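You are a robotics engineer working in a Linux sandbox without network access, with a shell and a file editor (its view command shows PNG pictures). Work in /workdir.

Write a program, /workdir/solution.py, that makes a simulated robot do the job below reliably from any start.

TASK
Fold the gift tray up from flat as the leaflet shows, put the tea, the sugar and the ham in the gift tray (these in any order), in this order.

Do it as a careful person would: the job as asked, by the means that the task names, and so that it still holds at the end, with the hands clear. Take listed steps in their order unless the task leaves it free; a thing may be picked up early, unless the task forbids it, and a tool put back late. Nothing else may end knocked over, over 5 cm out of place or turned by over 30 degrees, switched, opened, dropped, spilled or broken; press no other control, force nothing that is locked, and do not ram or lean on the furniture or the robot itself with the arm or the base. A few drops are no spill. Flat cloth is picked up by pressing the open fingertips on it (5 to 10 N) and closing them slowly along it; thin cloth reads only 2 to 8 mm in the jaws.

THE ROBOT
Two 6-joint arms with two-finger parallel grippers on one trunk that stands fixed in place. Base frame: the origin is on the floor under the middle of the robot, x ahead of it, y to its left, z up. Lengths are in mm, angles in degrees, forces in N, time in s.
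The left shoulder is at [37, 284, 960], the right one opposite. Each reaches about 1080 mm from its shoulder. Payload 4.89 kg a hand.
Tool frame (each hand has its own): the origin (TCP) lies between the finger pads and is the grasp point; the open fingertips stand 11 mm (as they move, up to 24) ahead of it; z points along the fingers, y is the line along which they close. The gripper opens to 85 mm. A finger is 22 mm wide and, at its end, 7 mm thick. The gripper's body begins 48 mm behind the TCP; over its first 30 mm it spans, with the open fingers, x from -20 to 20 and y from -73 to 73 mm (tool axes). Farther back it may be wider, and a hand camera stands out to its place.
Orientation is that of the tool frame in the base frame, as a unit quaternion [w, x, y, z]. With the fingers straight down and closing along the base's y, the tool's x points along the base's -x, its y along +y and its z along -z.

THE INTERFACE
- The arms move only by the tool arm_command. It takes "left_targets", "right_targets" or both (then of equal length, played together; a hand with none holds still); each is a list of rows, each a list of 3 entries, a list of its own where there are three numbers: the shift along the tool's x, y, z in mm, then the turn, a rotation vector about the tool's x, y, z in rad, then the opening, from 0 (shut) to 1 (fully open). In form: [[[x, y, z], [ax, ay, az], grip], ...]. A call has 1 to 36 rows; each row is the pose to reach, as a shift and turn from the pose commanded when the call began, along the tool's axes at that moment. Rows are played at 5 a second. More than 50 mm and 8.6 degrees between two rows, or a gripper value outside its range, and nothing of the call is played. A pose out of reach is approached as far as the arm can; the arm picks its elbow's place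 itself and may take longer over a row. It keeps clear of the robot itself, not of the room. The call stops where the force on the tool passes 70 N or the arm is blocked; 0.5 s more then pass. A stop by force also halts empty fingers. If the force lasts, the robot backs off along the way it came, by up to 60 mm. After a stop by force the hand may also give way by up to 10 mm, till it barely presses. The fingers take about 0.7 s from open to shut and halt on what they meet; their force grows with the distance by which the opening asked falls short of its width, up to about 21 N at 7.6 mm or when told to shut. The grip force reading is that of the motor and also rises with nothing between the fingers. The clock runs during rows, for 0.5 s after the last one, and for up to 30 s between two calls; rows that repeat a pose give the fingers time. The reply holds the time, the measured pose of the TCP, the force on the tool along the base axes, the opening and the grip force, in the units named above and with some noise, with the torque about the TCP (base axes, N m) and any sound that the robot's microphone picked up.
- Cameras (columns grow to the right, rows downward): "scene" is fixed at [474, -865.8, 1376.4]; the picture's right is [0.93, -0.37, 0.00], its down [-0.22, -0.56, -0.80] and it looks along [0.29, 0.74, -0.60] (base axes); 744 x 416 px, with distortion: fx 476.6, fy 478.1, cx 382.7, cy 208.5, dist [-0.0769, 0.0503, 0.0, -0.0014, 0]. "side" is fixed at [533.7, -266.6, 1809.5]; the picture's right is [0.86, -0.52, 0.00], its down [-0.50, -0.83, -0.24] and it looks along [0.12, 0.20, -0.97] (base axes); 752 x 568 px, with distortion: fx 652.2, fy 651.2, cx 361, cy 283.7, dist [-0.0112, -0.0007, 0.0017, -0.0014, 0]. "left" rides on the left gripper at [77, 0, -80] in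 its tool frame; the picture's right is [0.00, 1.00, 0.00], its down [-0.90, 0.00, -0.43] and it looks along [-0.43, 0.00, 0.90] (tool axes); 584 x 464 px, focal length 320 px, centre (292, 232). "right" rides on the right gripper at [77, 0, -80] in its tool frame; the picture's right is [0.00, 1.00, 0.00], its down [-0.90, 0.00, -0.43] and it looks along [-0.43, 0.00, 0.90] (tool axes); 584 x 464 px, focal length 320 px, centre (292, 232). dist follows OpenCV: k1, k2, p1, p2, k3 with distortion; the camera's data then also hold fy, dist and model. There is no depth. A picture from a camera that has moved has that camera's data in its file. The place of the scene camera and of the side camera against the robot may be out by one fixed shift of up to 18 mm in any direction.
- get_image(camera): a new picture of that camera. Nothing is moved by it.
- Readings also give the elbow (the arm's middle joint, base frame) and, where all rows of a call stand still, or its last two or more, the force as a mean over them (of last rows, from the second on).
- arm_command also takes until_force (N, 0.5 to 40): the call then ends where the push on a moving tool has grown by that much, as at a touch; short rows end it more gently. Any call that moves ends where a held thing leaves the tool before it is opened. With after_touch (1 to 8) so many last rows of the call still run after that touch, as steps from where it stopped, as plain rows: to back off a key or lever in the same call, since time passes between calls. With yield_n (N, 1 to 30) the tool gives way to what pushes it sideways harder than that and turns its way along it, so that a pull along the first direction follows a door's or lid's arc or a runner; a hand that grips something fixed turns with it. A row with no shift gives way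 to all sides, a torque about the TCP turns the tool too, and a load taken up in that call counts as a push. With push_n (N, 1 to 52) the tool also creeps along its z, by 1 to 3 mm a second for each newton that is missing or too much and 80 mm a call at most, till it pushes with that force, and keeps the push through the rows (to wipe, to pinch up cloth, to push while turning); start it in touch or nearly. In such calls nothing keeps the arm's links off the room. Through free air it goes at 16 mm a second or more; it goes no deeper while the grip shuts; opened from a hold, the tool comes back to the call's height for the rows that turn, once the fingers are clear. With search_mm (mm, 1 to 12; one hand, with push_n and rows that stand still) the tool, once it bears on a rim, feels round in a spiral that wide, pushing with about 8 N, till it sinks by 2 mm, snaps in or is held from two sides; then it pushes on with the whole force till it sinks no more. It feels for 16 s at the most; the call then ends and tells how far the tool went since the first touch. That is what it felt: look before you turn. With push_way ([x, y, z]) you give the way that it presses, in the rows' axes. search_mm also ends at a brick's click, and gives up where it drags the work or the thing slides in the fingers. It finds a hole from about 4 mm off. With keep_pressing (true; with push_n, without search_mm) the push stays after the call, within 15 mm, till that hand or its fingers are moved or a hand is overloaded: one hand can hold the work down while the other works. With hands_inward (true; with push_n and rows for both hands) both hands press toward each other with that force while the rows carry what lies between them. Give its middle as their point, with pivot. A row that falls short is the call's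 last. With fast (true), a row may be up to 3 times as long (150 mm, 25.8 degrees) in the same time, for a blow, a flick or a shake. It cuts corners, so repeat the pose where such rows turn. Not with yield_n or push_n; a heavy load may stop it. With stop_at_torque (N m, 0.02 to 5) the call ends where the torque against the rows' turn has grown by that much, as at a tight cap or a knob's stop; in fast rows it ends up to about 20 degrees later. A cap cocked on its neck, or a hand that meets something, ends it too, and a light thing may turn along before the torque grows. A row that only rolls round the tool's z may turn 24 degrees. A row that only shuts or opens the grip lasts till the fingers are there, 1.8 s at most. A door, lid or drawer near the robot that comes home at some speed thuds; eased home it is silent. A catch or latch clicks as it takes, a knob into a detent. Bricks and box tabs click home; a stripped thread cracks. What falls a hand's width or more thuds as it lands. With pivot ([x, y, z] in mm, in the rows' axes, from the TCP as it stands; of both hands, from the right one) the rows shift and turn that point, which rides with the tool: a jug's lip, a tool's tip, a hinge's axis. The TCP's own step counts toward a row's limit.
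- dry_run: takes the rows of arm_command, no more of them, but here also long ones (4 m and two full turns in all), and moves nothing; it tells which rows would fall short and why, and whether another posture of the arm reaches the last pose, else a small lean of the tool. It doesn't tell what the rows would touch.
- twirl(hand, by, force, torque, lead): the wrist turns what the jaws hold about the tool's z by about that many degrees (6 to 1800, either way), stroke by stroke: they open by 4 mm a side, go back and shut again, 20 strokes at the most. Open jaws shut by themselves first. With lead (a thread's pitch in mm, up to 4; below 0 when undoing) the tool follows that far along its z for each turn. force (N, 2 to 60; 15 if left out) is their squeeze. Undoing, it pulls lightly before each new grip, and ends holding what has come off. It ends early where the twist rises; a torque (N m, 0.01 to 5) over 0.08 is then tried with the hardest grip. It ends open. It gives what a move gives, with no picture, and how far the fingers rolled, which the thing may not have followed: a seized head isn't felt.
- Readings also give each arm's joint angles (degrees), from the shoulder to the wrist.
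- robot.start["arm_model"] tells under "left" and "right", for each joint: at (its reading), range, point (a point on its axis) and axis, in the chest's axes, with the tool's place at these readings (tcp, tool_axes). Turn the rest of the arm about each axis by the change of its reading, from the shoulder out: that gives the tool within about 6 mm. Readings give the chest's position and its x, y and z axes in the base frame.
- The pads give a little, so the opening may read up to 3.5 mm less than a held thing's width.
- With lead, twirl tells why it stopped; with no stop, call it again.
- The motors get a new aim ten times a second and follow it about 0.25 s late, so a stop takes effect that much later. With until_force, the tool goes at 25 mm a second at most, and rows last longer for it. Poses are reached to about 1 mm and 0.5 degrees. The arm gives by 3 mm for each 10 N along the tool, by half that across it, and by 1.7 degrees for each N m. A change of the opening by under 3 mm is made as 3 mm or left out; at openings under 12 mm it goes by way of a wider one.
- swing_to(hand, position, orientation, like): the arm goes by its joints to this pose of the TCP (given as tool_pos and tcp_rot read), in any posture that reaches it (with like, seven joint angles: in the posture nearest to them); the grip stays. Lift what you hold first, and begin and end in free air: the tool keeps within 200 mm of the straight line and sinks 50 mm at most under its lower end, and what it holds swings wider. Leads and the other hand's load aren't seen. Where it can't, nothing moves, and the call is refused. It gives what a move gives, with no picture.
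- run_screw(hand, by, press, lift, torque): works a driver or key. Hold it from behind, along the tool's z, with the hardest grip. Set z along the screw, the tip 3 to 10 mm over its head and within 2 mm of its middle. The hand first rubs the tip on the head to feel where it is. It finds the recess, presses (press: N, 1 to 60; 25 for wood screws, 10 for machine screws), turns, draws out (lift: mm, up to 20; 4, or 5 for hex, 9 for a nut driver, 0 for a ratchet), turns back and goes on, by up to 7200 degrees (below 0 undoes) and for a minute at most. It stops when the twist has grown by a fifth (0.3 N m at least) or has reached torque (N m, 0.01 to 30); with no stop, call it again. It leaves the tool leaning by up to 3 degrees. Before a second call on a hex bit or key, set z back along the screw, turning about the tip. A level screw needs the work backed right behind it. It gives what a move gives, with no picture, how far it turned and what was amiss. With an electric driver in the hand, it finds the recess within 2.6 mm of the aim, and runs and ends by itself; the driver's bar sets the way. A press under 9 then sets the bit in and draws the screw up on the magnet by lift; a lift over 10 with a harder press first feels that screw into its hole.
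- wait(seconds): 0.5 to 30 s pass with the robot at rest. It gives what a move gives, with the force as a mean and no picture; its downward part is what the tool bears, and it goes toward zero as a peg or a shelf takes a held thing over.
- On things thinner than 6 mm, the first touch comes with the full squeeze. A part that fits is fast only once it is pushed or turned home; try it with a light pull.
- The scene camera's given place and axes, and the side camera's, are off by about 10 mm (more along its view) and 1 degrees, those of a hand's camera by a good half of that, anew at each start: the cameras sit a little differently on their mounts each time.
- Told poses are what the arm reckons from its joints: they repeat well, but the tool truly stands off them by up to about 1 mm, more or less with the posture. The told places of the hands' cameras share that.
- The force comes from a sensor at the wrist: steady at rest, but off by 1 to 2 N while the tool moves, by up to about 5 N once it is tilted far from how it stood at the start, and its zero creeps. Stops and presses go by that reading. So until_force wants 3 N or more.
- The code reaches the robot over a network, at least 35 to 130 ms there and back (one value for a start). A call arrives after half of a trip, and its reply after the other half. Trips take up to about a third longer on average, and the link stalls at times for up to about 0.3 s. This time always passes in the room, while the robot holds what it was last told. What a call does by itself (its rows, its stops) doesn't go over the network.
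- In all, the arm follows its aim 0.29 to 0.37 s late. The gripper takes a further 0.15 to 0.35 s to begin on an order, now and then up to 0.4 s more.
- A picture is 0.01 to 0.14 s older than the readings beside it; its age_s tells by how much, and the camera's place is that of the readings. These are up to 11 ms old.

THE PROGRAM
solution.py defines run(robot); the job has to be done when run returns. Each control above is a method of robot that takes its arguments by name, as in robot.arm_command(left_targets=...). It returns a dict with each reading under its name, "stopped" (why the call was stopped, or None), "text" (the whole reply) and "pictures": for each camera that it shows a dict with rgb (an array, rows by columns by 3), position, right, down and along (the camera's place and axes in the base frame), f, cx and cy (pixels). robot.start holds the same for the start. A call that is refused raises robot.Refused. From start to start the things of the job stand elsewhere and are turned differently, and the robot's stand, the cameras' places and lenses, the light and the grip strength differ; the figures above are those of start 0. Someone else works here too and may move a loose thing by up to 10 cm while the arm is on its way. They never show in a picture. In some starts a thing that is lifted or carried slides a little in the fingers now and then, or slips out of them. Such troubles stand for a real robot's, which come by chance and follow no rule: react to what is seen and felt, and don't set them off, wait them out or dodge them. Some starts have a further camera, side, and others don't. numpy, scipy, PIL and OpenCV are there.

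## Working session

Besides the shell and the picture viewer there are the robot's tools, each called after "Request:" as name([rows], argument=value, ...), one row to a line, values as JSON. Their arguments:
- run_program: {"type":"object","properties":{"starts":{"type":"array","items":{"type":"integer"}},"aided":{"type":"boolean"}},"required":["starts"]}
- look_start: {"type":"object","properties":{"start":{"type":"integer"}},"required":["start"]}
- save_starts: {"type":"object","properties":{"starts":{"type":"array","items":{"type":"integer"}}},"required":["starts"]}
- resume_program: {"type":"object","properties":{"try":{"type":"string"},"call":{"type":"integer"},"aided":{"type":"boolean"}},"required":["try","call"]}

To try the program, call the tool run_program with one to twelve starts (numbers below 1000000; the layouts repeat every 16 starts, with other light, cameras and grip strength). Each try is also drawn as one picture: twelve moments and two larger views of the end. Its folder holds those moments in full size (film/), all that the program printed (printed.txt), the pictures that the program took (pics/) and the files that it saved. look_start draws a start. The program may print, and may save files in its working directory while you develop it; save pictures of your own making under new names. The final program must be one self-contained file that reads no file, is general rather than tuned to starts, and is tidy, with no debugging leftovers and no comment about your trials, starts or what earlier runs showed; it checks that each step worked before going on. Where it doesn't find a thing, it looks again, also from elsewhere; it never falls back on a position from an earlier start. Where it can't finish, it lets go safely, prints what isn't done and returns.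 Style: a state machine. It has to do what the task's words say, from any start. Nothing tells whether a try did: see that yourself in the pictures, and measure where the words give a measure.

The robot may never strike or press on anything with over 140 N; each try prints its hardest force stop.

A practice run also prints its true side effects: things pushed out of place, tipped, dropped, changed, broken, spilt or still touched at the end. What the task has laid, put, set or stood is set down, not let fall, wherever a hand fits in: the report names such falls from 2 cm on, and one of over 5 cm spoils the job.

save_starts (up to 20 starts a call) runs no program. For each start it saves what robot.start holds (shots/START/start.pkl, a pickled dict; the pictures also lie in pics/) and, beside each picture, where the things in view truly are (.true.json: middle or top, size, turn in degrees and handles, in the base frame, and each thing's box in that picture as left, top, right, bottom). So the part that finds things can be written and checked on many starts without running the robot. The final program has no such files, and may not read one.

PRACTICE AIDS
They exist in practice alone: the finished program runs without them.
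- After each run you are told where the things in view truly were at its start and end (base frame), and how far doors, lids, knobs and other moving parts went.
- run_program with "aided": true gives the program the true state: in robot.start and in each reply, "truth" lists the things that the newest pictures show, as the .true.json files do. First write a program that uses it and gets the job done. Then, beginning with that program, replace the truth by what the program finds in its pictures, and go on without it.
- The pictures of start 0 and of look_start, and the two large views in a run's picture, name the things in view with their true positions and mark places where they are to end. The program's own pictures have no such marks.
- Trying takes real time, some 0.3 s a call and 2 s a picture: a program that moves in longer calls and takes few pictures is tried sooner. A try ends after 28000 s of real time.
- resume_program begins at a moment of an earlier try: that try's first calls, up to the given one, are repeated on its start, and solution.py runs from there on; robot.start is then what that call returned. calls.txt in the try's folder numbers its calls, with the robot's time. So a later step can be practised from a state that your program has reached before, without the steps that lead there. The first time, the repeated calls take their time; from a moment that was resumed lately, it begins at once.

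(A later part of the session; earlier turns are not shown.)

```bash
cd /workdir; cat dev/p/c_eyes.py
```

```text
# ---------------------------------------------------------------------------------- sight

class Picture:
    """A hand camera's picture.

    Its colours are kept as tints: log red/green and log blue/green, less those of the
    table top, which takes out the light and the camera's cast.  The mount is the
    camera's error (shift and rotation vector in its own axes), found by calibration.
    """

    def __init__(self, data, mount):
        self.told_position = np.array(data["position"], float)
        self.told_axes = np.column_stack([data["right"], data["down"], data["along"]])
        self.focal, self.centre = data["f"], np.array([data["cx"], data["cy"]], float)
        self.set_mount(mount)
        log = np.log(cv2.GaussianBlur(np.asarray(data["rgb"], np.float32), (0, 0), 0.7) + 4)
        tint = np.dstack([log[..., 0] - log[..., 1], log[..., 2] - log[..., 1], log[..., 1]])
        green = (tint[..., 0] < -0.02) & (tint[..., 0] > -0.35) & (tint[..., 1] < -0.1)
        if green.mean() < 0.01:
            raise Setback("the table isn't in view")
        self.tint = tint - np.median(tint[green], axis=0)

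    def set_mount(self, mount):
        self.position = self.told_position + self.told_axes @ mount[:3]
        self.axes = self.told_axes @ Rotation.from_rotvec(np.radians(mount[3:])).as_matrix()

    def project(self, points):
        seen = (points - self.position) @ self.axes
        return self.centre + self.focal * seen[..., :2] / np.maximum(seen[..., 2:], 1.0)

    def on_plane(self, pixels, height):
        rays = np.column_stack([(pixels - self.centre) / self.focal, np.ones(len(pixels))]) @ self.axes.T
        return self.position + rays * (height - self.position[2]) / rays[:, 2:]

    def sample(self, points):
        """The tints at a two-dimensional array of points; NaN outside the picture."""
        pixels = self.project(points).astype(np.float32)
        return cv2.remap(self.tint, pixels[..., 0], pixels[..., 1], cv2.INTER_LINEAR,
                         borderValue=(np.nan,) * 3)


class Grid:
    """A square of a level plane; columns run along x and rows along y."""

    def __init__(self, middle, half_size, cell):
        self.cell = cell
        self.corner = np.array(middle, float) - half_size * (X + Y)
        steps = np.arange(0, 2 * half_size, cell)
        self.points = self.corner + steps[None, :, None] * X + steps[:, None, None] * Y

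    def point(self, column, row):
        return self.corner + self.cell * (column * X + row * Y)


def is_card(tint):
    return tint[..., 0] > 0.7


def is_table(tint):
    return (abs(tint[..., 0]) < 0.07) & (abs(tint[..., 1]) < 0.09)


def is_floor(tint):
    return (tint[..., 0] > 0.25) & (tint[..., 0] < 0.6) & (tint[..., 1] > -0.14)


def disc(radius):
    return cv2.getStructuringElement(cv2.MORPH_ELLIPSE, (2 * int(radius) + 1,) * 2)


def largest_patch(mask):
    _, labels, stats, _ = cv2.connectedComponentsWithStats(mask.astype(np.uint8))
    if len(stats) < 2:
        return np.zeros_like(mask, bool)
    return labels == 1 + np.argmax(stats[1:, cv2.CC_STAT_AREA])


def table_height(pictures):
    """The height at which the pictures agree best on where the card lies."""
    middle = np.mean([picture.position for picture in pictures], axis=0)

    def agreement(height):
        grid = Grid([middle[0] + 200, middle[1], height], 500, 5)
        tints = [picture.sample(grid.points) for picture in pictures]
        card = sum(is_card(tint).astype(int) for tint in tints)
        table = sum(is_table(tint).astype(int) for tint in tints)
        agreed = np.sum(card * (card - 1) / 2)
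        return agreed / (agreed + np.sum(card * table) + 100)

    height = max(np.arange(middle[2] - 700, middle[2] - 250, 5), key=agreement)
    return height if agreement(height) > 0.5 else None


def find_card(pictures, grid):
    """The middle of the biggest patch of red card, or None."""
    patch = largest_patch(np.any([is_card(picture.sample(grid.points)) for picture in pictures], axis=0))
    return grid.points[patch].mean(axis=0) if patch.sum() * grid.cell ** 2 > 15000 else None


def find_edge(pictures, grid):
    """A frame on the table's front edge, with v pointing off the table; or None."""
    points = []
    for picture in pictures:
        tint = picture.sample(grid.points)
        table = cv2.blur(is_table(tint).astype(np.float32), (9, 1))
        floor = cv2.blur(is_floor(tint).astype(np.float32), (9, 1))
        step = np.minimum(table[:, 12:], floor[:, :-12])
        for row in np.flatnonzero(step.max(axis=1) > 0.7):
            columns = np.flatnonzero(step[row] > 0.7)
            points.append(grid.point(columns[columns < columns[0] + 12].mean() + 6, row))
    if len(points) * grid.cell < 100:
        return None
    x, y = np.array(points)[:, :2].T
    line = least_squares(lambda p: np.r_[p[0] + p[1] * y - x, 300 * p[1]], [np.median(x), 0.0],
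                         loss="cauchy", f_scale=3.0).x
    return Frame([line[0], 0.0, grid.corner[2]], -np.degrees(np.arctan(line[1])))


def gold_line():
    """Points (u, v) along the gold border printed on the base, and its normal at each."""
    points, normals = [], []
    for sign in (1, -1):
        for u in np.linspace(-GOLD_U + 8, GOLD_U - 8, 32):
            points.append((u, sign * GOLD_V))
            normals.append((0, sign))
        for v in np.linspace(-GOLD_V + 8, GOLD_V - 8, 20):
            points.append((sign * GOLD_U, v))
            normals.append((sign, 0))
    return np.array(points), np.array(normals, float)


GOLD_POINTS, GOLD_NORMALS = gold_line()


def search_gold(picture, middle):
    """The rough frame of the gold border somewhere around a point of the table top."""
    grid = Grid(middle + CARD * Z, 260, 1.0)
    red = np.nan_to_num(picture.sample(grid.points)[..., 0])
    ground = cv2.morphologyEx(red, cv2.MORPH_CLOSE, disc(3))
    lines = np.clip((ground - red - 0.08) / 0.15, 0, 1) * (ground > 0.75)
    lines = cv2.GaussianBlur(lines.astype(np.float32), (0, 0), 2.0)[::2, ::2]
    best = (-1.0, None)
    for yaw in range(-90, 90, 2):
        spots = np.round(Frame(0 * Z, yaw).at(*GOLD_POINTS.T)[:, :2] / 2).astype(int) + 52
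        stencil = np.zeros((105, 105), np.float32)
        stencil[spots[:, 1], spots[:, 0]] = 1
        _, score, _, (column, row) = cv2.minMaxLoc(cv2.matchTemplate(lines, stencil, cv2.TM_CCORR))
        if score > best[0]:
            best = score, Frame(grid.point(2 * (column + 52), 2 * (row + 52)) - CARD * Z, yaw)
    return best[1]


def trace_gold(picture, frame, reach):
    """Which points of the border show within reach of where the frame has them, and their pixels."""
    across = np.arange(-reach - 3, reach + 3.1, 0.5)
    spots = GOLD_POINTS[:, None] + across[:, None] * GOLD_NORMALS[:, None]
    red = np.nan_to_num(picture.sample(frame.at(spots[..., 0], spots[..., 1], CARD))[..., 0])
    ground = np.minimum(red[:, :-12], red[:, 12:])
    dip = np.where(ground > 0.75, ground - red[:, 6:-6], 0)
    which = np.flatnonzero(dip.max(axis=1) > 0.12)
    peak = dip[which].argmax(axis=1)[:, None]
    weight = np.clip(dip[which] - dip[which].max(axis=1, keepdims=True) / 2, 0, None)
    weight *= abs(np.arange(dip.shape[1]) - peak) <= 4
    offset = weight @ across[6:-6] / weight.sum(axis=1)
    found = GOLD_POINTS[which] + offset[:, None] * GOLD_NORMALS[which]
    return which, picture.project(frame.at(*found.T, CARD))


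def gold_misfit(picture, frame, which, pixels):
    seen = np.column_stack(frame.local(picture.on_plane(pixels, frame.origin[2] + CARD)))
    return np.sum((seen - GOLD_POINTS[which]) * GOLD_NORMALS[which], axis=1)


def fit_gold(picture, frame, reaches, tolerance=1.0):
    """A rough frame made exact by the gold border; None if too little of that is seen."""
    height = frame.origin[2]
    for reach in reaches:
        which, pixels = trace_gold(picture, frame, reach)
        if len(which) < 30:
            return None
        fit = least_squares(lambda p: gold_misfit(picture, Frame([p[0], p[1], height], p[2]), which, pixels),
                            [*frame.origin[:2], frame.yaw], loss="soft_l1", f_scale=tolerance / 2)
        frame = Frame([*fit.x[:2], height], wrap(fit.x[2], 180))
    normals = GOLD_NORMALS[which][abs(fit.fun) < tolerance]
    return frame if len(normals) >= 35 and np.count_nonzero(normals, axis=0).min() >= 8 else None


def shows_gold(pictures, frame):
    """Whether close-up pictures show both the sides and the ends of the border where the frame has it."""
    normals = np.vstack([GOLD_NORMALS[trace_gold(picture, frame, 5)[0]] for picture in pictures])
    return np.count_nonzero(normals, axis=0).min() >= 10


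def find_tray(picture, middle, tolerance=1.0):
    """The tray's frame, from the gold border on its base; None if that isn't seen."""
    return fit_gold(picture, search_gold(picture, middle), (6, 4), tolerance)


def find_tray_uncalibrated(picture, middle):
    """The same for a camera whose distance is in doubt; sets the one at which the border fits best."""
    def try_depth(depth):
        picture.set_mount(np.array([0, 0, depth, 0, 0, 0]))
        frame = find_tray(picture, middle, 2.0)
        return frame, frame and np.sum(abs(gold_misfit(picture, frame, *trace_gold(picture, frame, 4))) < 1.0)

    return try_depth(max(range(-40, 41, 8), key=lambda depth: try_depth(depth)[1] or 0))[0]


def fit_mount(views, frame):
    """The camera's mount from its pictures of the blank at rest; None if they disagree."""
    def misfits(p):
        for picture, trace in views:
            picture.set_mount(p[:6])
            yield gold_misfit(picture, Frame([p[6], p[7], frame.origin[2]], p[8]), *trace)

    slack = np.array([6.0, 6.0, 10.0, 0.7, 0.7, 0.7])
    fit = least_squares(lambda p: np.concatenate([*misfits(p), p[:6] / slack]),
                        np.r_[np.zeros(6), frame.origin[:2], frame.yaw], loss="soft_l1", f_scale=0.7)
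    worst = max(np.percentile(abs(misfit), 75) for misfit in misfits(fit.x))
    return fit.x[:6] if worst < 1.0 and np.all(abs(fit.x[:6]) < 4 * slack) else None


# An end's three hinges (outer wall, wall top, inner wall) in each of its states.
END_SHAPES = ([("flat", (0, 0, 0))]
              + [("flat" if a < 25 else "raised", (a, 2, 2)) for a in range(10, 80, 5)]
              + [("loose", (a, 45, 55)) for a in range(45, 76, 5)]
              + [("rolled", (90, 90, 90))])
Folds = namedtuple("Folds", "walls ears ends")
FOLDED = Folds({FRONT: 90, BACK: 90}, {(end, side): 90 for end in (1, -1) for side in (FRONT, BACK)},
               {1: END_SHAPES[-1], -1: END_SHAPES[-1]})


def wall_axes(frame, side, angle):
    """The directions up a long wall and square to it, toward the tray's inside."""
    return side * cos(angle) * frame.V + sin(angle) * Z, cos(angle) * Z - side * sin(angle) * frame.V


def ear_corners(frame, folds, end, side):
    up, inward = wall_axes(frame, side, folds.walls[side])
    along = end * cos(folds.ears[end, side]) * frame.U + sin(folds.ears[end, side]) * inward
    return frame.at(end * EAR_U, side * BASE_V, CARD / 2) + EAR_OUTLINE @ np.array([along, up])


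def panels(frame, folds):
    """The corners of every panel of the tray."""
    yield frame.at(BASE_U * np.array([1, 1, -1, -1]), BASE_V * np.array([1, -1, -1, 1]), CARD / 2)
    for side, angle in folds.walls.items():
        feet = frame.at(np.array([EAR_U, -EAR_U]), side * BASE_V, CARD / 2)
        yield np.vstack([feet, feet[::-1] + WALL * wall_axes(frame, side, angle)[0]])
    for end, side in folds.ears:
        yield ear_corners(frame, folds, end, side)
    for end, (_, hinges) in folds.ends.items():
        foot = frame.at(end * BASE_U, 0, CARD / 2)
        for angle, length, half in zip(np.cumsum(hinges), (WALL, WALL_TOP, INNER_WALL), (67.5, 65, 62)):
            head = foot + length * (end * cos(angle) * frame.U + sin(angle) * Z)
            yield np.array([foot, foot, head, head]) + half * np.outer([1, -1, -1, 1], frame.V)
            foot = head


def outline(picture, frame, folds):
    """The pixels that the tray would cover."""
    mask = np.zeros(picture.tint.shape[:2], np.uint8)
    for corners in panels(frame, folds):
        cv2.fillConvexPoly(mask, np.round(8 * picture.project(corners)).astype(np.int32), 1, shift=3)
    return mask.astype(bool)


def card_evidence(picture):
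    """One where the picture shows card, minus one where it shows table or floor, else zero."""
    return is_card(picture.tint).astype(np.float32) - (is_table(picture.tint) | is_floor(picture.tint))


def follow_folded_tray(picture, frame):
    """The folded tray's frame, from its outline near the given one; None if that doesn't fit."""
    card = card_evidence(picture)

    def fit(candidate):
        return np.sum(card, where=outline(picture, candidate, FOLDED))

    for step in (32, 16, 8, 4, 2, 1, 0.5):
        while True:
            moves = [Frame(frame.at(step * u, step * v), frame.yaw + step * turn / 2)
                     for u, v, turn in np.vstack([np.zeros(3), np.eye(3), -np.eye(3)])]
            frame = max(moves, key=fit)
            if frame is moves[0]:
                break
    covered = card[outline(picture, frame, FOLDED)]
    if covered.size < 10000 or np.mean(covered > 0) < 0.25 or np.mean(covered < 0) > 0.2:
        return None
    return fit_gold(picture, frame, (8, 4)) or Frame(frame.origin, wrap(frame.yaw, 180))


def measure_folds(picture, frame):
    """The hinge angles that fit the picture best: the red outline, and the ears' pale cut edges."""
    card = card_evidence(picture)
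    pale = cv2.morphologyEx(picture.tint[..., 0], cv2.MORPH_BLACKHAT, disc(5))
    pale = cv2.GaussianBlur(np.clip(pale - 0.15, 0, 0.4), (0, 0), 1.5)
    folds = Folds({FRONT: 45, BACK: 45}, dict.fromkeys(FOLDED.ears, 0), dict.fromkeys(FOLDED.ends, END_SHAPES[0]))

    def outline_fit(_):
        return np.sum(card, where=outline(picture, frame, folds))

    def cut_edge_fit(key):
        tip, bend, root = ear_corners(frame, folds, *key)[2:]
        edge = picture.project(np.vstack([np.linspace(tip, bend, 8), np.linspace(bend, root, 12)[:8]]))
        return np.percentile(cv2.remap(pale, *edge.T[..., None].astype(np.float32), cv2.INTER_LINEAR), 30)

    def choose(part, key, choices, fit):
        scores = []
        for part[key] in choices:
            scores.append(fit(key))
        part[key] = choices[int(np.argmax(scores))]
        return max(scores)

    for _ in range(2):
        for side in folds.walls:
            choose(folds.walls, side, range(0, 101, 2), outline_fit)
        for end in folds.ends:
            choose(folds.ends, end, END_SHAPES, outline_fit)
        for key in folds.ears:
            if folds.ends[key[0]][0] in ("loose", "rolled"):
                folds.ears[key] = 90
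            elif choose(folds.ears, key, range(40, 121, 4), cut_edge_fit) < 0.07:
                choose(folds.ears, key, range(-60, 40, 4), outline_fit)
    return folds


def radius(name):
    length, width, _ = GOODS[name].size
    return length / 2 if length == width else np.hypot(length, width) / 2


def goods_mask(picture, name, grid):
    """Where on the grid the top of that thing shows, with its print filled in."""
    kind = GOODS[name]
    tint = picture.sample(grid.points + kind.size[2] * Z)
    mask = np.all(abs(tint[..., :2] - kind.tint) < kind.spread, axis=-1) & (tint[..., 2] > kind.darkest)
    mask = cv2.medianBlur(mask.astype(np.uint8), 3)
    mask = cv2.morphologyEx(mask, cv2.MORPH_CLOSE, disc(max(1, 3 / grid.cell)))
    contours, _ = cv2.findContours(mask, cv2.RETR_EXTERNAL, cv2.CHAIN_APPROX_SIMPLE)
    cv2.drawContours(mask, contours, -1, 1, cv2.FILLED)
    return cv2.morphologyEx(mask, cv2.MORPH_OPEN, disc(6 / grid.cell))


def shows_in_tray(picture, name, frame):
    grid = Grid(frame.origin + CARD * Z, 130, 1.0)
    u, v = frame.local(grid.points)
    area = np.sum(goods_mask(picture, name, grid), where=(abs(u) < BASE_U - 8) & (abs(v) < BASE_V - 2))
    return area > 0.3 * np.prod(GOODS[name].size[:2])


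def stands_on_table(picture, name, frame):
    """Whether table top shows around that thing, as it wouldn't around a patch of wall or leaflet."""
    ring = frame.origin + np.multiply.outer(radius(name) + np.array([10, 20]), [heading(a) for a in range(0, 360, 10)])
    return np.mean(is_table(picture.sample(ring))) > 0.3


def find_goods(picture, name, grid):
    """Every (misfit, frame) at which the picture shows that thing; u runs along its length."""
    length, width, height = GOODS[name].size
    mask = goods_mask(picture, name, grid)
    found = []
    for contour in cv2.findContours(mask, cv2.RETR_EXTERNAL, cv2.CHAIN_APPROX_SIMPLE)[0]:
        middle, sides, angle = cv2.minAreaRect(contour)
        for quarter in (0, 1):
            frame = Frame(grid.point(*middle), wrap(angle + 90 * quarter - 90, 180))
            seen = (np.roll(sides, quarter) + 1) * grid.cell
            camera = np.array(frame.local(picture.position))
            slant = height / (picture.position[2] - frame.origin[2])
            flank = np.clip(abs(camera) - seen / 2, 0, None) * slant
            misfit = np.abs(seen - flank - (length, width)).max()
            if misfit < 14:
                found.append((misfit, Frame(frame.at(*(-np.sign(camera) * flank / 2)), frame.yaw)))
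    return found
```

```bash
cd /workdir; sed -n 1,350p dev/p/d_job.py
```

```text
# -------------------------------------------------------------------------------- the job

TRAVEL_HEIGHT = 135.0      # of the fingertips over the table
OVERHANG_INSET = 88.0      # of the tray's middle from the edge, while a flap overhangs
TURNING_INSET = 110.0
PACKING_INSET = 135.0
END_YAW = 28.0             # turns an end flap's corner out over the edge
OVER_WALLS = 70.0          # lift of the goods on their way into the tray
LIFT_LEAN = 25.0           # of the fingers that get under a flap
CREASE_ANGLE = 152.0       # card springs back to about three fifths of its fold
EAR_CREASE_ANGLE = 152.0
MAX_VISITS = {"inspect": 80, "pack": 12, "carry": 14, "clear": 10}
USUAL_MAX_VISITS = 6


def clearance(tray, point):
    """How far a point lies outside the flat blank's outline."""
    u, v = tray.local(point)
    return -cv2.pointPolygonTest(BLANK_OUTLINE.astype(np.float32), (float(u), float(v)), True)


def distance(a, b):
    return np.linalg.norm((a - b)[:2])


class Job:
    """The state machine: each state is a method that returns the name of the next one."""

    def __init__(self, robot):
        self.robot = robot
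        self.arms = Arms(robot)
        self.mount = {}
        self.height = None
        self.edge = None
        self.bench_u = None
        self.survey_pictures = []
        self.tray = None
        self.folds = None
        self.move = None
        self.end = None
        self.locked = set()
        self.goods = {}
        self.packed = set()
        self.held = None
        self.visits = Counter()

    def run(self, state="survey"):
        while state != "done":
            self.visits[state] += 1
            if self.visits[state] > MAX_VISITS.get(state, USUAL_MAX_VISITS):
                print(f"Giving up at the step '{state}'.")
                break
            try:
                state = getattr(self, state)()
            except (Setback, self.robot.Refused) as trouble:
                print(f"Setback at the step '{state}': {trouble}")
                self.let_go()
                state = "survey" if self.tray is None else "calibrate" if len(self.mount) < 2 else "inspect"
        self.let_go()
        self.report(state == "done")

    def report(self, finished):
        if finished:
            print("The gift tray is folded, and the tea, the sugar and the ham are in it.")
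            return
        if len(self.locked) < 2:
            print("Not done: the gift tray isn't fully folded.")
        for name in GOODS:
            if name not in self.packed:
                print(f"Not done: the {name} isn't in the gift tray.")

    # ---- getting about

    def lift_clear(self, *hands):
        rise = {hand: self.height + TRAVEL_HEIGHT - self.arms.tips(hand)[2] for hand in hands}
        paths = {hand: [raised(self.arms.aim[hand], by)] for hand, by in rise.items() if by > 5}
        if paths:
            self.arms.fly(paths, step=25.0)

    def travel(self, **goals):
        """Takes hands up, across and down to poses in free air."""
        self.lift_clear(*goals)
        paths = {}
        for hand, goal in goals.items():
            now = self.arms.aim[hand]
            tips = goal.position + tip_reach(goal.opening) * goal.axes[:, 2]
            over = raised(goal, max(0.0, self.height + TRAVEL_HEIGHT - tips[2]))
            paths[hand] = [over, goal] if over.position[2] > goal.position[2] else [goal]
            if abs(yaw_of(now) - yaw_of(goal)) > 120:
                halfway = Pose((now.position + over.position) / 2, upright(0), goal.opening)
                paths[hand].insert(0, halfway)
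        self.arms.fly(paths)

    def withdraw(self, *hands):
        """Takes hands out of the way, each to its own side."""
        goals = {}
        for hand in hands:
            y = SIDE[hand] * max(SIDE[hand] * self.tray.origin[1] + 340, 260)
            goal = tips_at(np.array([max(self.edge.origin[0], 500), y, self.height + 190]), upright(0))
            if distance(self.arms.position(hand), goal.position) > 60 or self.arms.tips(hand)[2] < self.height + 120:
                goals[hand] = goal
        if goals:
            self.travel(**goals)

    def let_go(self):
        """Puts back or releases whatever is held, and takes both hands clear."""
        try:
            for hand in HANDS:
                self.arms.take_aim_from_readings(hand)
            if self.held:
                self.put_back()
            for hand in HANDS:
                if self.arms.width(hand) > 1.5:
                    self.arms.set_opening(hand, min(self.arms.width(hand) + 9, FULL_OPENING))
            if self.tray is not None:
                self.lift_clear(*HANDS)
                self.withdraw(*HANDS)
        except (Setback, self.robot.Refused) as trouble:
            print(f"The hands couldn't get fully clear: {trouble}")

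    def put_back(self):
        """Sets what is held down where it was taken from."""
        (hand, grip), self.held = self.held, None
        aim = self.arms.aim[hand]
        if distance(aim.position, grip.position) > 20:
            rise = max(0.0, grip.position[2] + OVER_WALLS - aim.position[2])
            self.arms.go(hand, [raised(aim, rise), raised(grip, OVER_WALLS)], step=25.0, turn=6.0)
        self.arms.touch(hand, raised(grip, -5), force=3.5)

    def nearer_hand(self, point):
        return min(HANDS, key=lambda hand: distance(point, ARM_BASE[hand]))

    # ---- looking

    def picture(self, hand):
        data = self.robot.get_image(camera=hand)["pictures"][hand]
        return Picture(data, self.mount.get(hand, np.zeros(6)))

    def look_at(self, hand, point, height, yaw):
        """A picture from that height, with the point in the half that the fingers leave free."""
        axes = upright(yaw)
        camera = point + height * (Z + 0.18 * axes[:, 0])
        self.travel(**{hand: within_reach(hand, Pose(camera - axes @ CAMERA_OFFSET, axes, 0.0), point)})
        return self.picture(hand)

    def see_tray(self, hand, picture):
        if len(self.locked) == 2:
            return follow_folded_tray(picture, self.tray)
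        return (find_tray if hand in self.mount else find_tray_uncalibrated)(picture, self.tray.origin)

    def look_at_tray(self):
        """Finds the tray from straight above, following it if it has been moved."""
        for attempt in range(5):
            hand = self.nearer_hand(self.tray.origin)
            self.withdraw(OTHER[hand])
            picture = self.look_at(hand, self.tray.origin, 330, self.tray.yaw)
            expected, found = self.tray, self.see_tray(hand, picture)
            if found is None:
                self.scan(wide=attempt > 0)
                middle = find_card(self.survey_pictures, self.table_grid(4.0))
                found = expected if middle is None else Frame(middle, 0.0)
            elif found.near(expected, 18, 12):
                self.tray = found
                return picture
            self.tray = found
        raise Setback("the tray isn't to be seen")

    def table_grid(self, cell):
        return Grid([750.0, 0.0, self.height], 750, cell)

    def scan(self, wide=False):
        """Pictures of the whole table from high up."""
        if self.height is not None:
            self.lift_clear(*HANDS)
        spots = [(500, 230), (690, 250)] + [(600, 480), (480, 150)] * wide
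        self.survey_pictures = []
        for x, y in spots:
            self.arms.fly({hand: [Pose(np.array([x, SIDE[hand] * y, 1130.0]), upright(0), 0.0)]
                           for hand in HANDS})
            self.survey_pictures += [self.picture(hand) for hand in HANDS]

    def note_goods(self, pictures, grid, names=tuple(GOODS)):
        """Updates the places of those goods that show on the table; returns their names."""
        seen = set()
        for name in names:
            found = [(misfit, frame) for picture in pictures for misfit, frame in find_goods(picture, name, grid)
                     if stands_on_table(picture, name, frame) or len(self.locked) == 2 and self.in_tray(frame.origin)]
            if found:
                self.goods[name] = min(found, key=lambda item: item[0])[1]
                seen.add(name)
        return seen

    # ---- states: getting ready

    def survey(self):
        """Finds the table, its front edge, the blank and the goods."""
        self.scan(wide=self.visits["survey"] > 1)
        self.height = table_height(self.survey_pictures)
        if self.height is None:
            raise Setback("no blank is to be seen")
        middle = find_card(self.survey_pictures, self.table_grid(4.0))
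        self.edge = find_edge(self.survey_pictures, self.table_grid(3.0))
        if middle is None or self.edge is None:
            raise Setback("the blank or the table's edge isn't to be seen")
        self.tray = Frame(middle, 0.0)
        return "calibrate"

    def calibrate(self):
        """Feels the table's height, and measures the hand cameras' mounts on the blank."""
        self.look_at_tray()
        first = self.nearer_hand(self.tray.origin)
        if not self.mount:
            self.feel_height(first)
        for hand in (first, OTHER[first]):
            if hand in self.mount:
                continue
            self.withdraw(OTHER[hand])
            views = []
            for height, yaw in ((330, 0), (240, -70), (210, 0), (240, 70)):
                picture = self.look_at(hand, self.tray.origin, height, yaw)
                frame = self.see_tray(hand, picture)
                if frame is not None:
                    views.append((picture, trace_gold(picture, frame, 4)))
            mount = fit_mount(views, self.tray) if len(views) >= 3 else None
            if mount is None:
                raise Setback("the views of the blank disagree")
            self.mount[hand] = mount
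        self.scan()
        self.edge = find_edge(self.survey_pictures, self.table_grid(3.0)) or self.edge
        if len(self.note_goods(self.survey_pictures, self.table_grid(2.0))) < len(GOODS):
            self.scan(wide=True)
            self.note_goods(self.survey_pictures, self.table_grid(2.0))
        return "inspect"

    def feel_height(self, hand):
        spot = self.tray.origin
        pose = within_reach(hand, tips_at(spot, upright(0)), spot)
        self.travel(**{hand: raised(pose, 55)})
        if not any(self.arms.touch(hand, raised(pose, -depth)) for depth in (-8, 8, 24, 40)):
            raise Setback("the table isn't felt where it was seen")
        self.height = self.arms.tips(hand)[2] - CARD
        for frame in (self.tray, self.edge):
            frame.origin[2] = self.height

    def bench(self, inset, yaw=0.0):
        """The place at the table's edge where the tray is worked on."""
        return Frame(self.edge.at(self.bench_u, -inset), self.edge.yaw + yaw)

    def sweep(self):
        """The frames that the blank still has to pass through."""
        frames = [self.bench(inset, yaw) for inset in (OVERHANG_INSET, TURNING_INSET) for yaw in range(0, 180, 10)]
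        goal = frames[-1].origin
        return frames + [self.tray.toward(goal, share, 0.0) for share in np.linspace(0, 1, 12)]

    def in_the_way(self):
        frames = self.sweep()
        return [name for name, good in self.goods.items()
                if min(clearance(frame, good.origin) for frame in frames)
                < min(radius(name) + 12, clearance(self.tray, good.origin) - 2)]

    def choose_bench(self):
        """Picks the place along the edge from which the fewest goods have to be moved."""
        costs = {}
        for self.bench_u in range(-60, 61, 10):
            costs[self.bench_u] = 100 * len(self.in_the_way()) + abs(self.bench_u)
        self.bench_u = min(costs, key=costs.get)

    def inspect(self):
        """Measures the tray's place and folds, and chooses what to do next."""
        picture = self.look_at_tray()
        self.folds = walls, ears, ends = measure_folds(picture, self.tray)
        self.locked = {end for end in self.locked if ends[end][0] == "rolled"}
        if len(self.locked) == 2:
            return self.next_packing_step(picture)
        self.note_goods([picture], Grid(self.tray.origin, 330, 1.5))
        if self.bench_u is None:
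            self.choose_bench()

        ears_out = [key for key, angle in ears.items() if angle < 40]
        uncreased = [side for side in (FRONT, BACK)
                     if walls[side] < (78 if len(ears_out) == 4 else 45)]
        if uncreased:
            if self.in_the_way():
                return "clear"
            bench = self.bench(OVERHANG_INSET)
            if max(walls.values()) < 45:
                return "long_wall" if self.lies_at(bench) else "slide"
            if uncreased[0] == BACK:
                return self.by_way_of(bench, "long_wall", half_turn=True)
            return self.by_way_of(bench, "long_wall")
        if ears_out:
            self.end = ears_out[0][0]
            return self.by_way_of(self.bench(OVERHANG_INSET), "ears")
        for self.end in (1, -1):
            if ends[self.end][0] == "flat":
                return self.by_way_of(self.bench(TURNING_INSET, self.end * END_YAW), "outer_wall")
        self.end = next(end for end in (1, -1) if end not in self.locked)
        if ends[self.end][0] == "rolled":
            return "seat"
        return self.by_way_of(self.bench(PACKING_INSET), "roll")

    def lies_at(self, goal):
        u, v = goal.local(self.tray.origin)
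        return abs(u) < 25 and abs(v) < 9 and abs(wrap(self.tray.yaw - goal.yaw, 180)) < 5

    def by_way_of(self, goal, state, half_turn=False):
        """That state if the tray lies at the goal, else the state that carries it there."""
        if self.lies_at(goal) and not half_turn:
            return state
        turn = wrap(goal.yaw - self.tray.yaw, 180)
        self.move = goal, turn - half_turn * np.copysign(180, turn)
        return "carry"

    def clear(self):
        """Sets one of the goods aside, out of the blank's way."""
        name = self.in_the_way()[0]
        hand = self.locate(name)
        if name in self.in_the_way():
            spot = self.free_spot(name, hand)
            grip = self.pick_up(name, hand)
            goal = within_reach(hand, grip._replace(position=grip.position + spot - self.goods[name].origin),
                                spot, grip.axes[:, 1])
            self.bring(name, hand, [raised(goal, 35)])
            self.set_down(name, hand, goal)
            self.goods[name] = Frame(spot, self.goods[name].yaw)
        return "inspect"

    def free_spot(self, name, hand):
        """The nearest bare piece of table that the blank won't sweep."""
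        grid = self.table_grid(5.0)
        here = self.goods[name].origin
        bare = np.any([is_table(picture.sample(grid.points)) for picture in self.survey_pictures], axis=0)
        bare |= np.linalg.norm(grid.points - here, axis=-1) < radius(name) + 25
        bare = cv2.morphologyEx(bare.astype(np.uint8), cv2.MORPH_CLOSE, disc(2))
        spots = grid.points[::3, ::3][cv2.erode(bare, disc((radius(name) + 35) / grid.cell))[::3, ::3] > 0]
        frames = self.sweep()
        others = [good.origin for other, good in self.goods.items() if other != name]
        for spot in sorted(spots, key=lambda spot: distance(spot, here)):
            if (420 < distance(spot, ARM_BASE[hand]) < 860
                    and all(distance(spot, other) > 120 for other in others)
                    and all(clearance(frame, spot) > radius(name) + 35 for frame in frames)):
                return spot
        raise Setback(f"there is no free place for the {name}")

    def slide(self):
        """Slides and turns the flat blank to the table's edge, under both hands' fingertips."""
        tray, goal = self.tray, self.bench(OVERHANG_INSET)
        turn = wrap(goal.yaw - tray.yaw, 180)
        line = Frame(tray.origin, goal.yaw - turn / 2)
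        poses = {}
```

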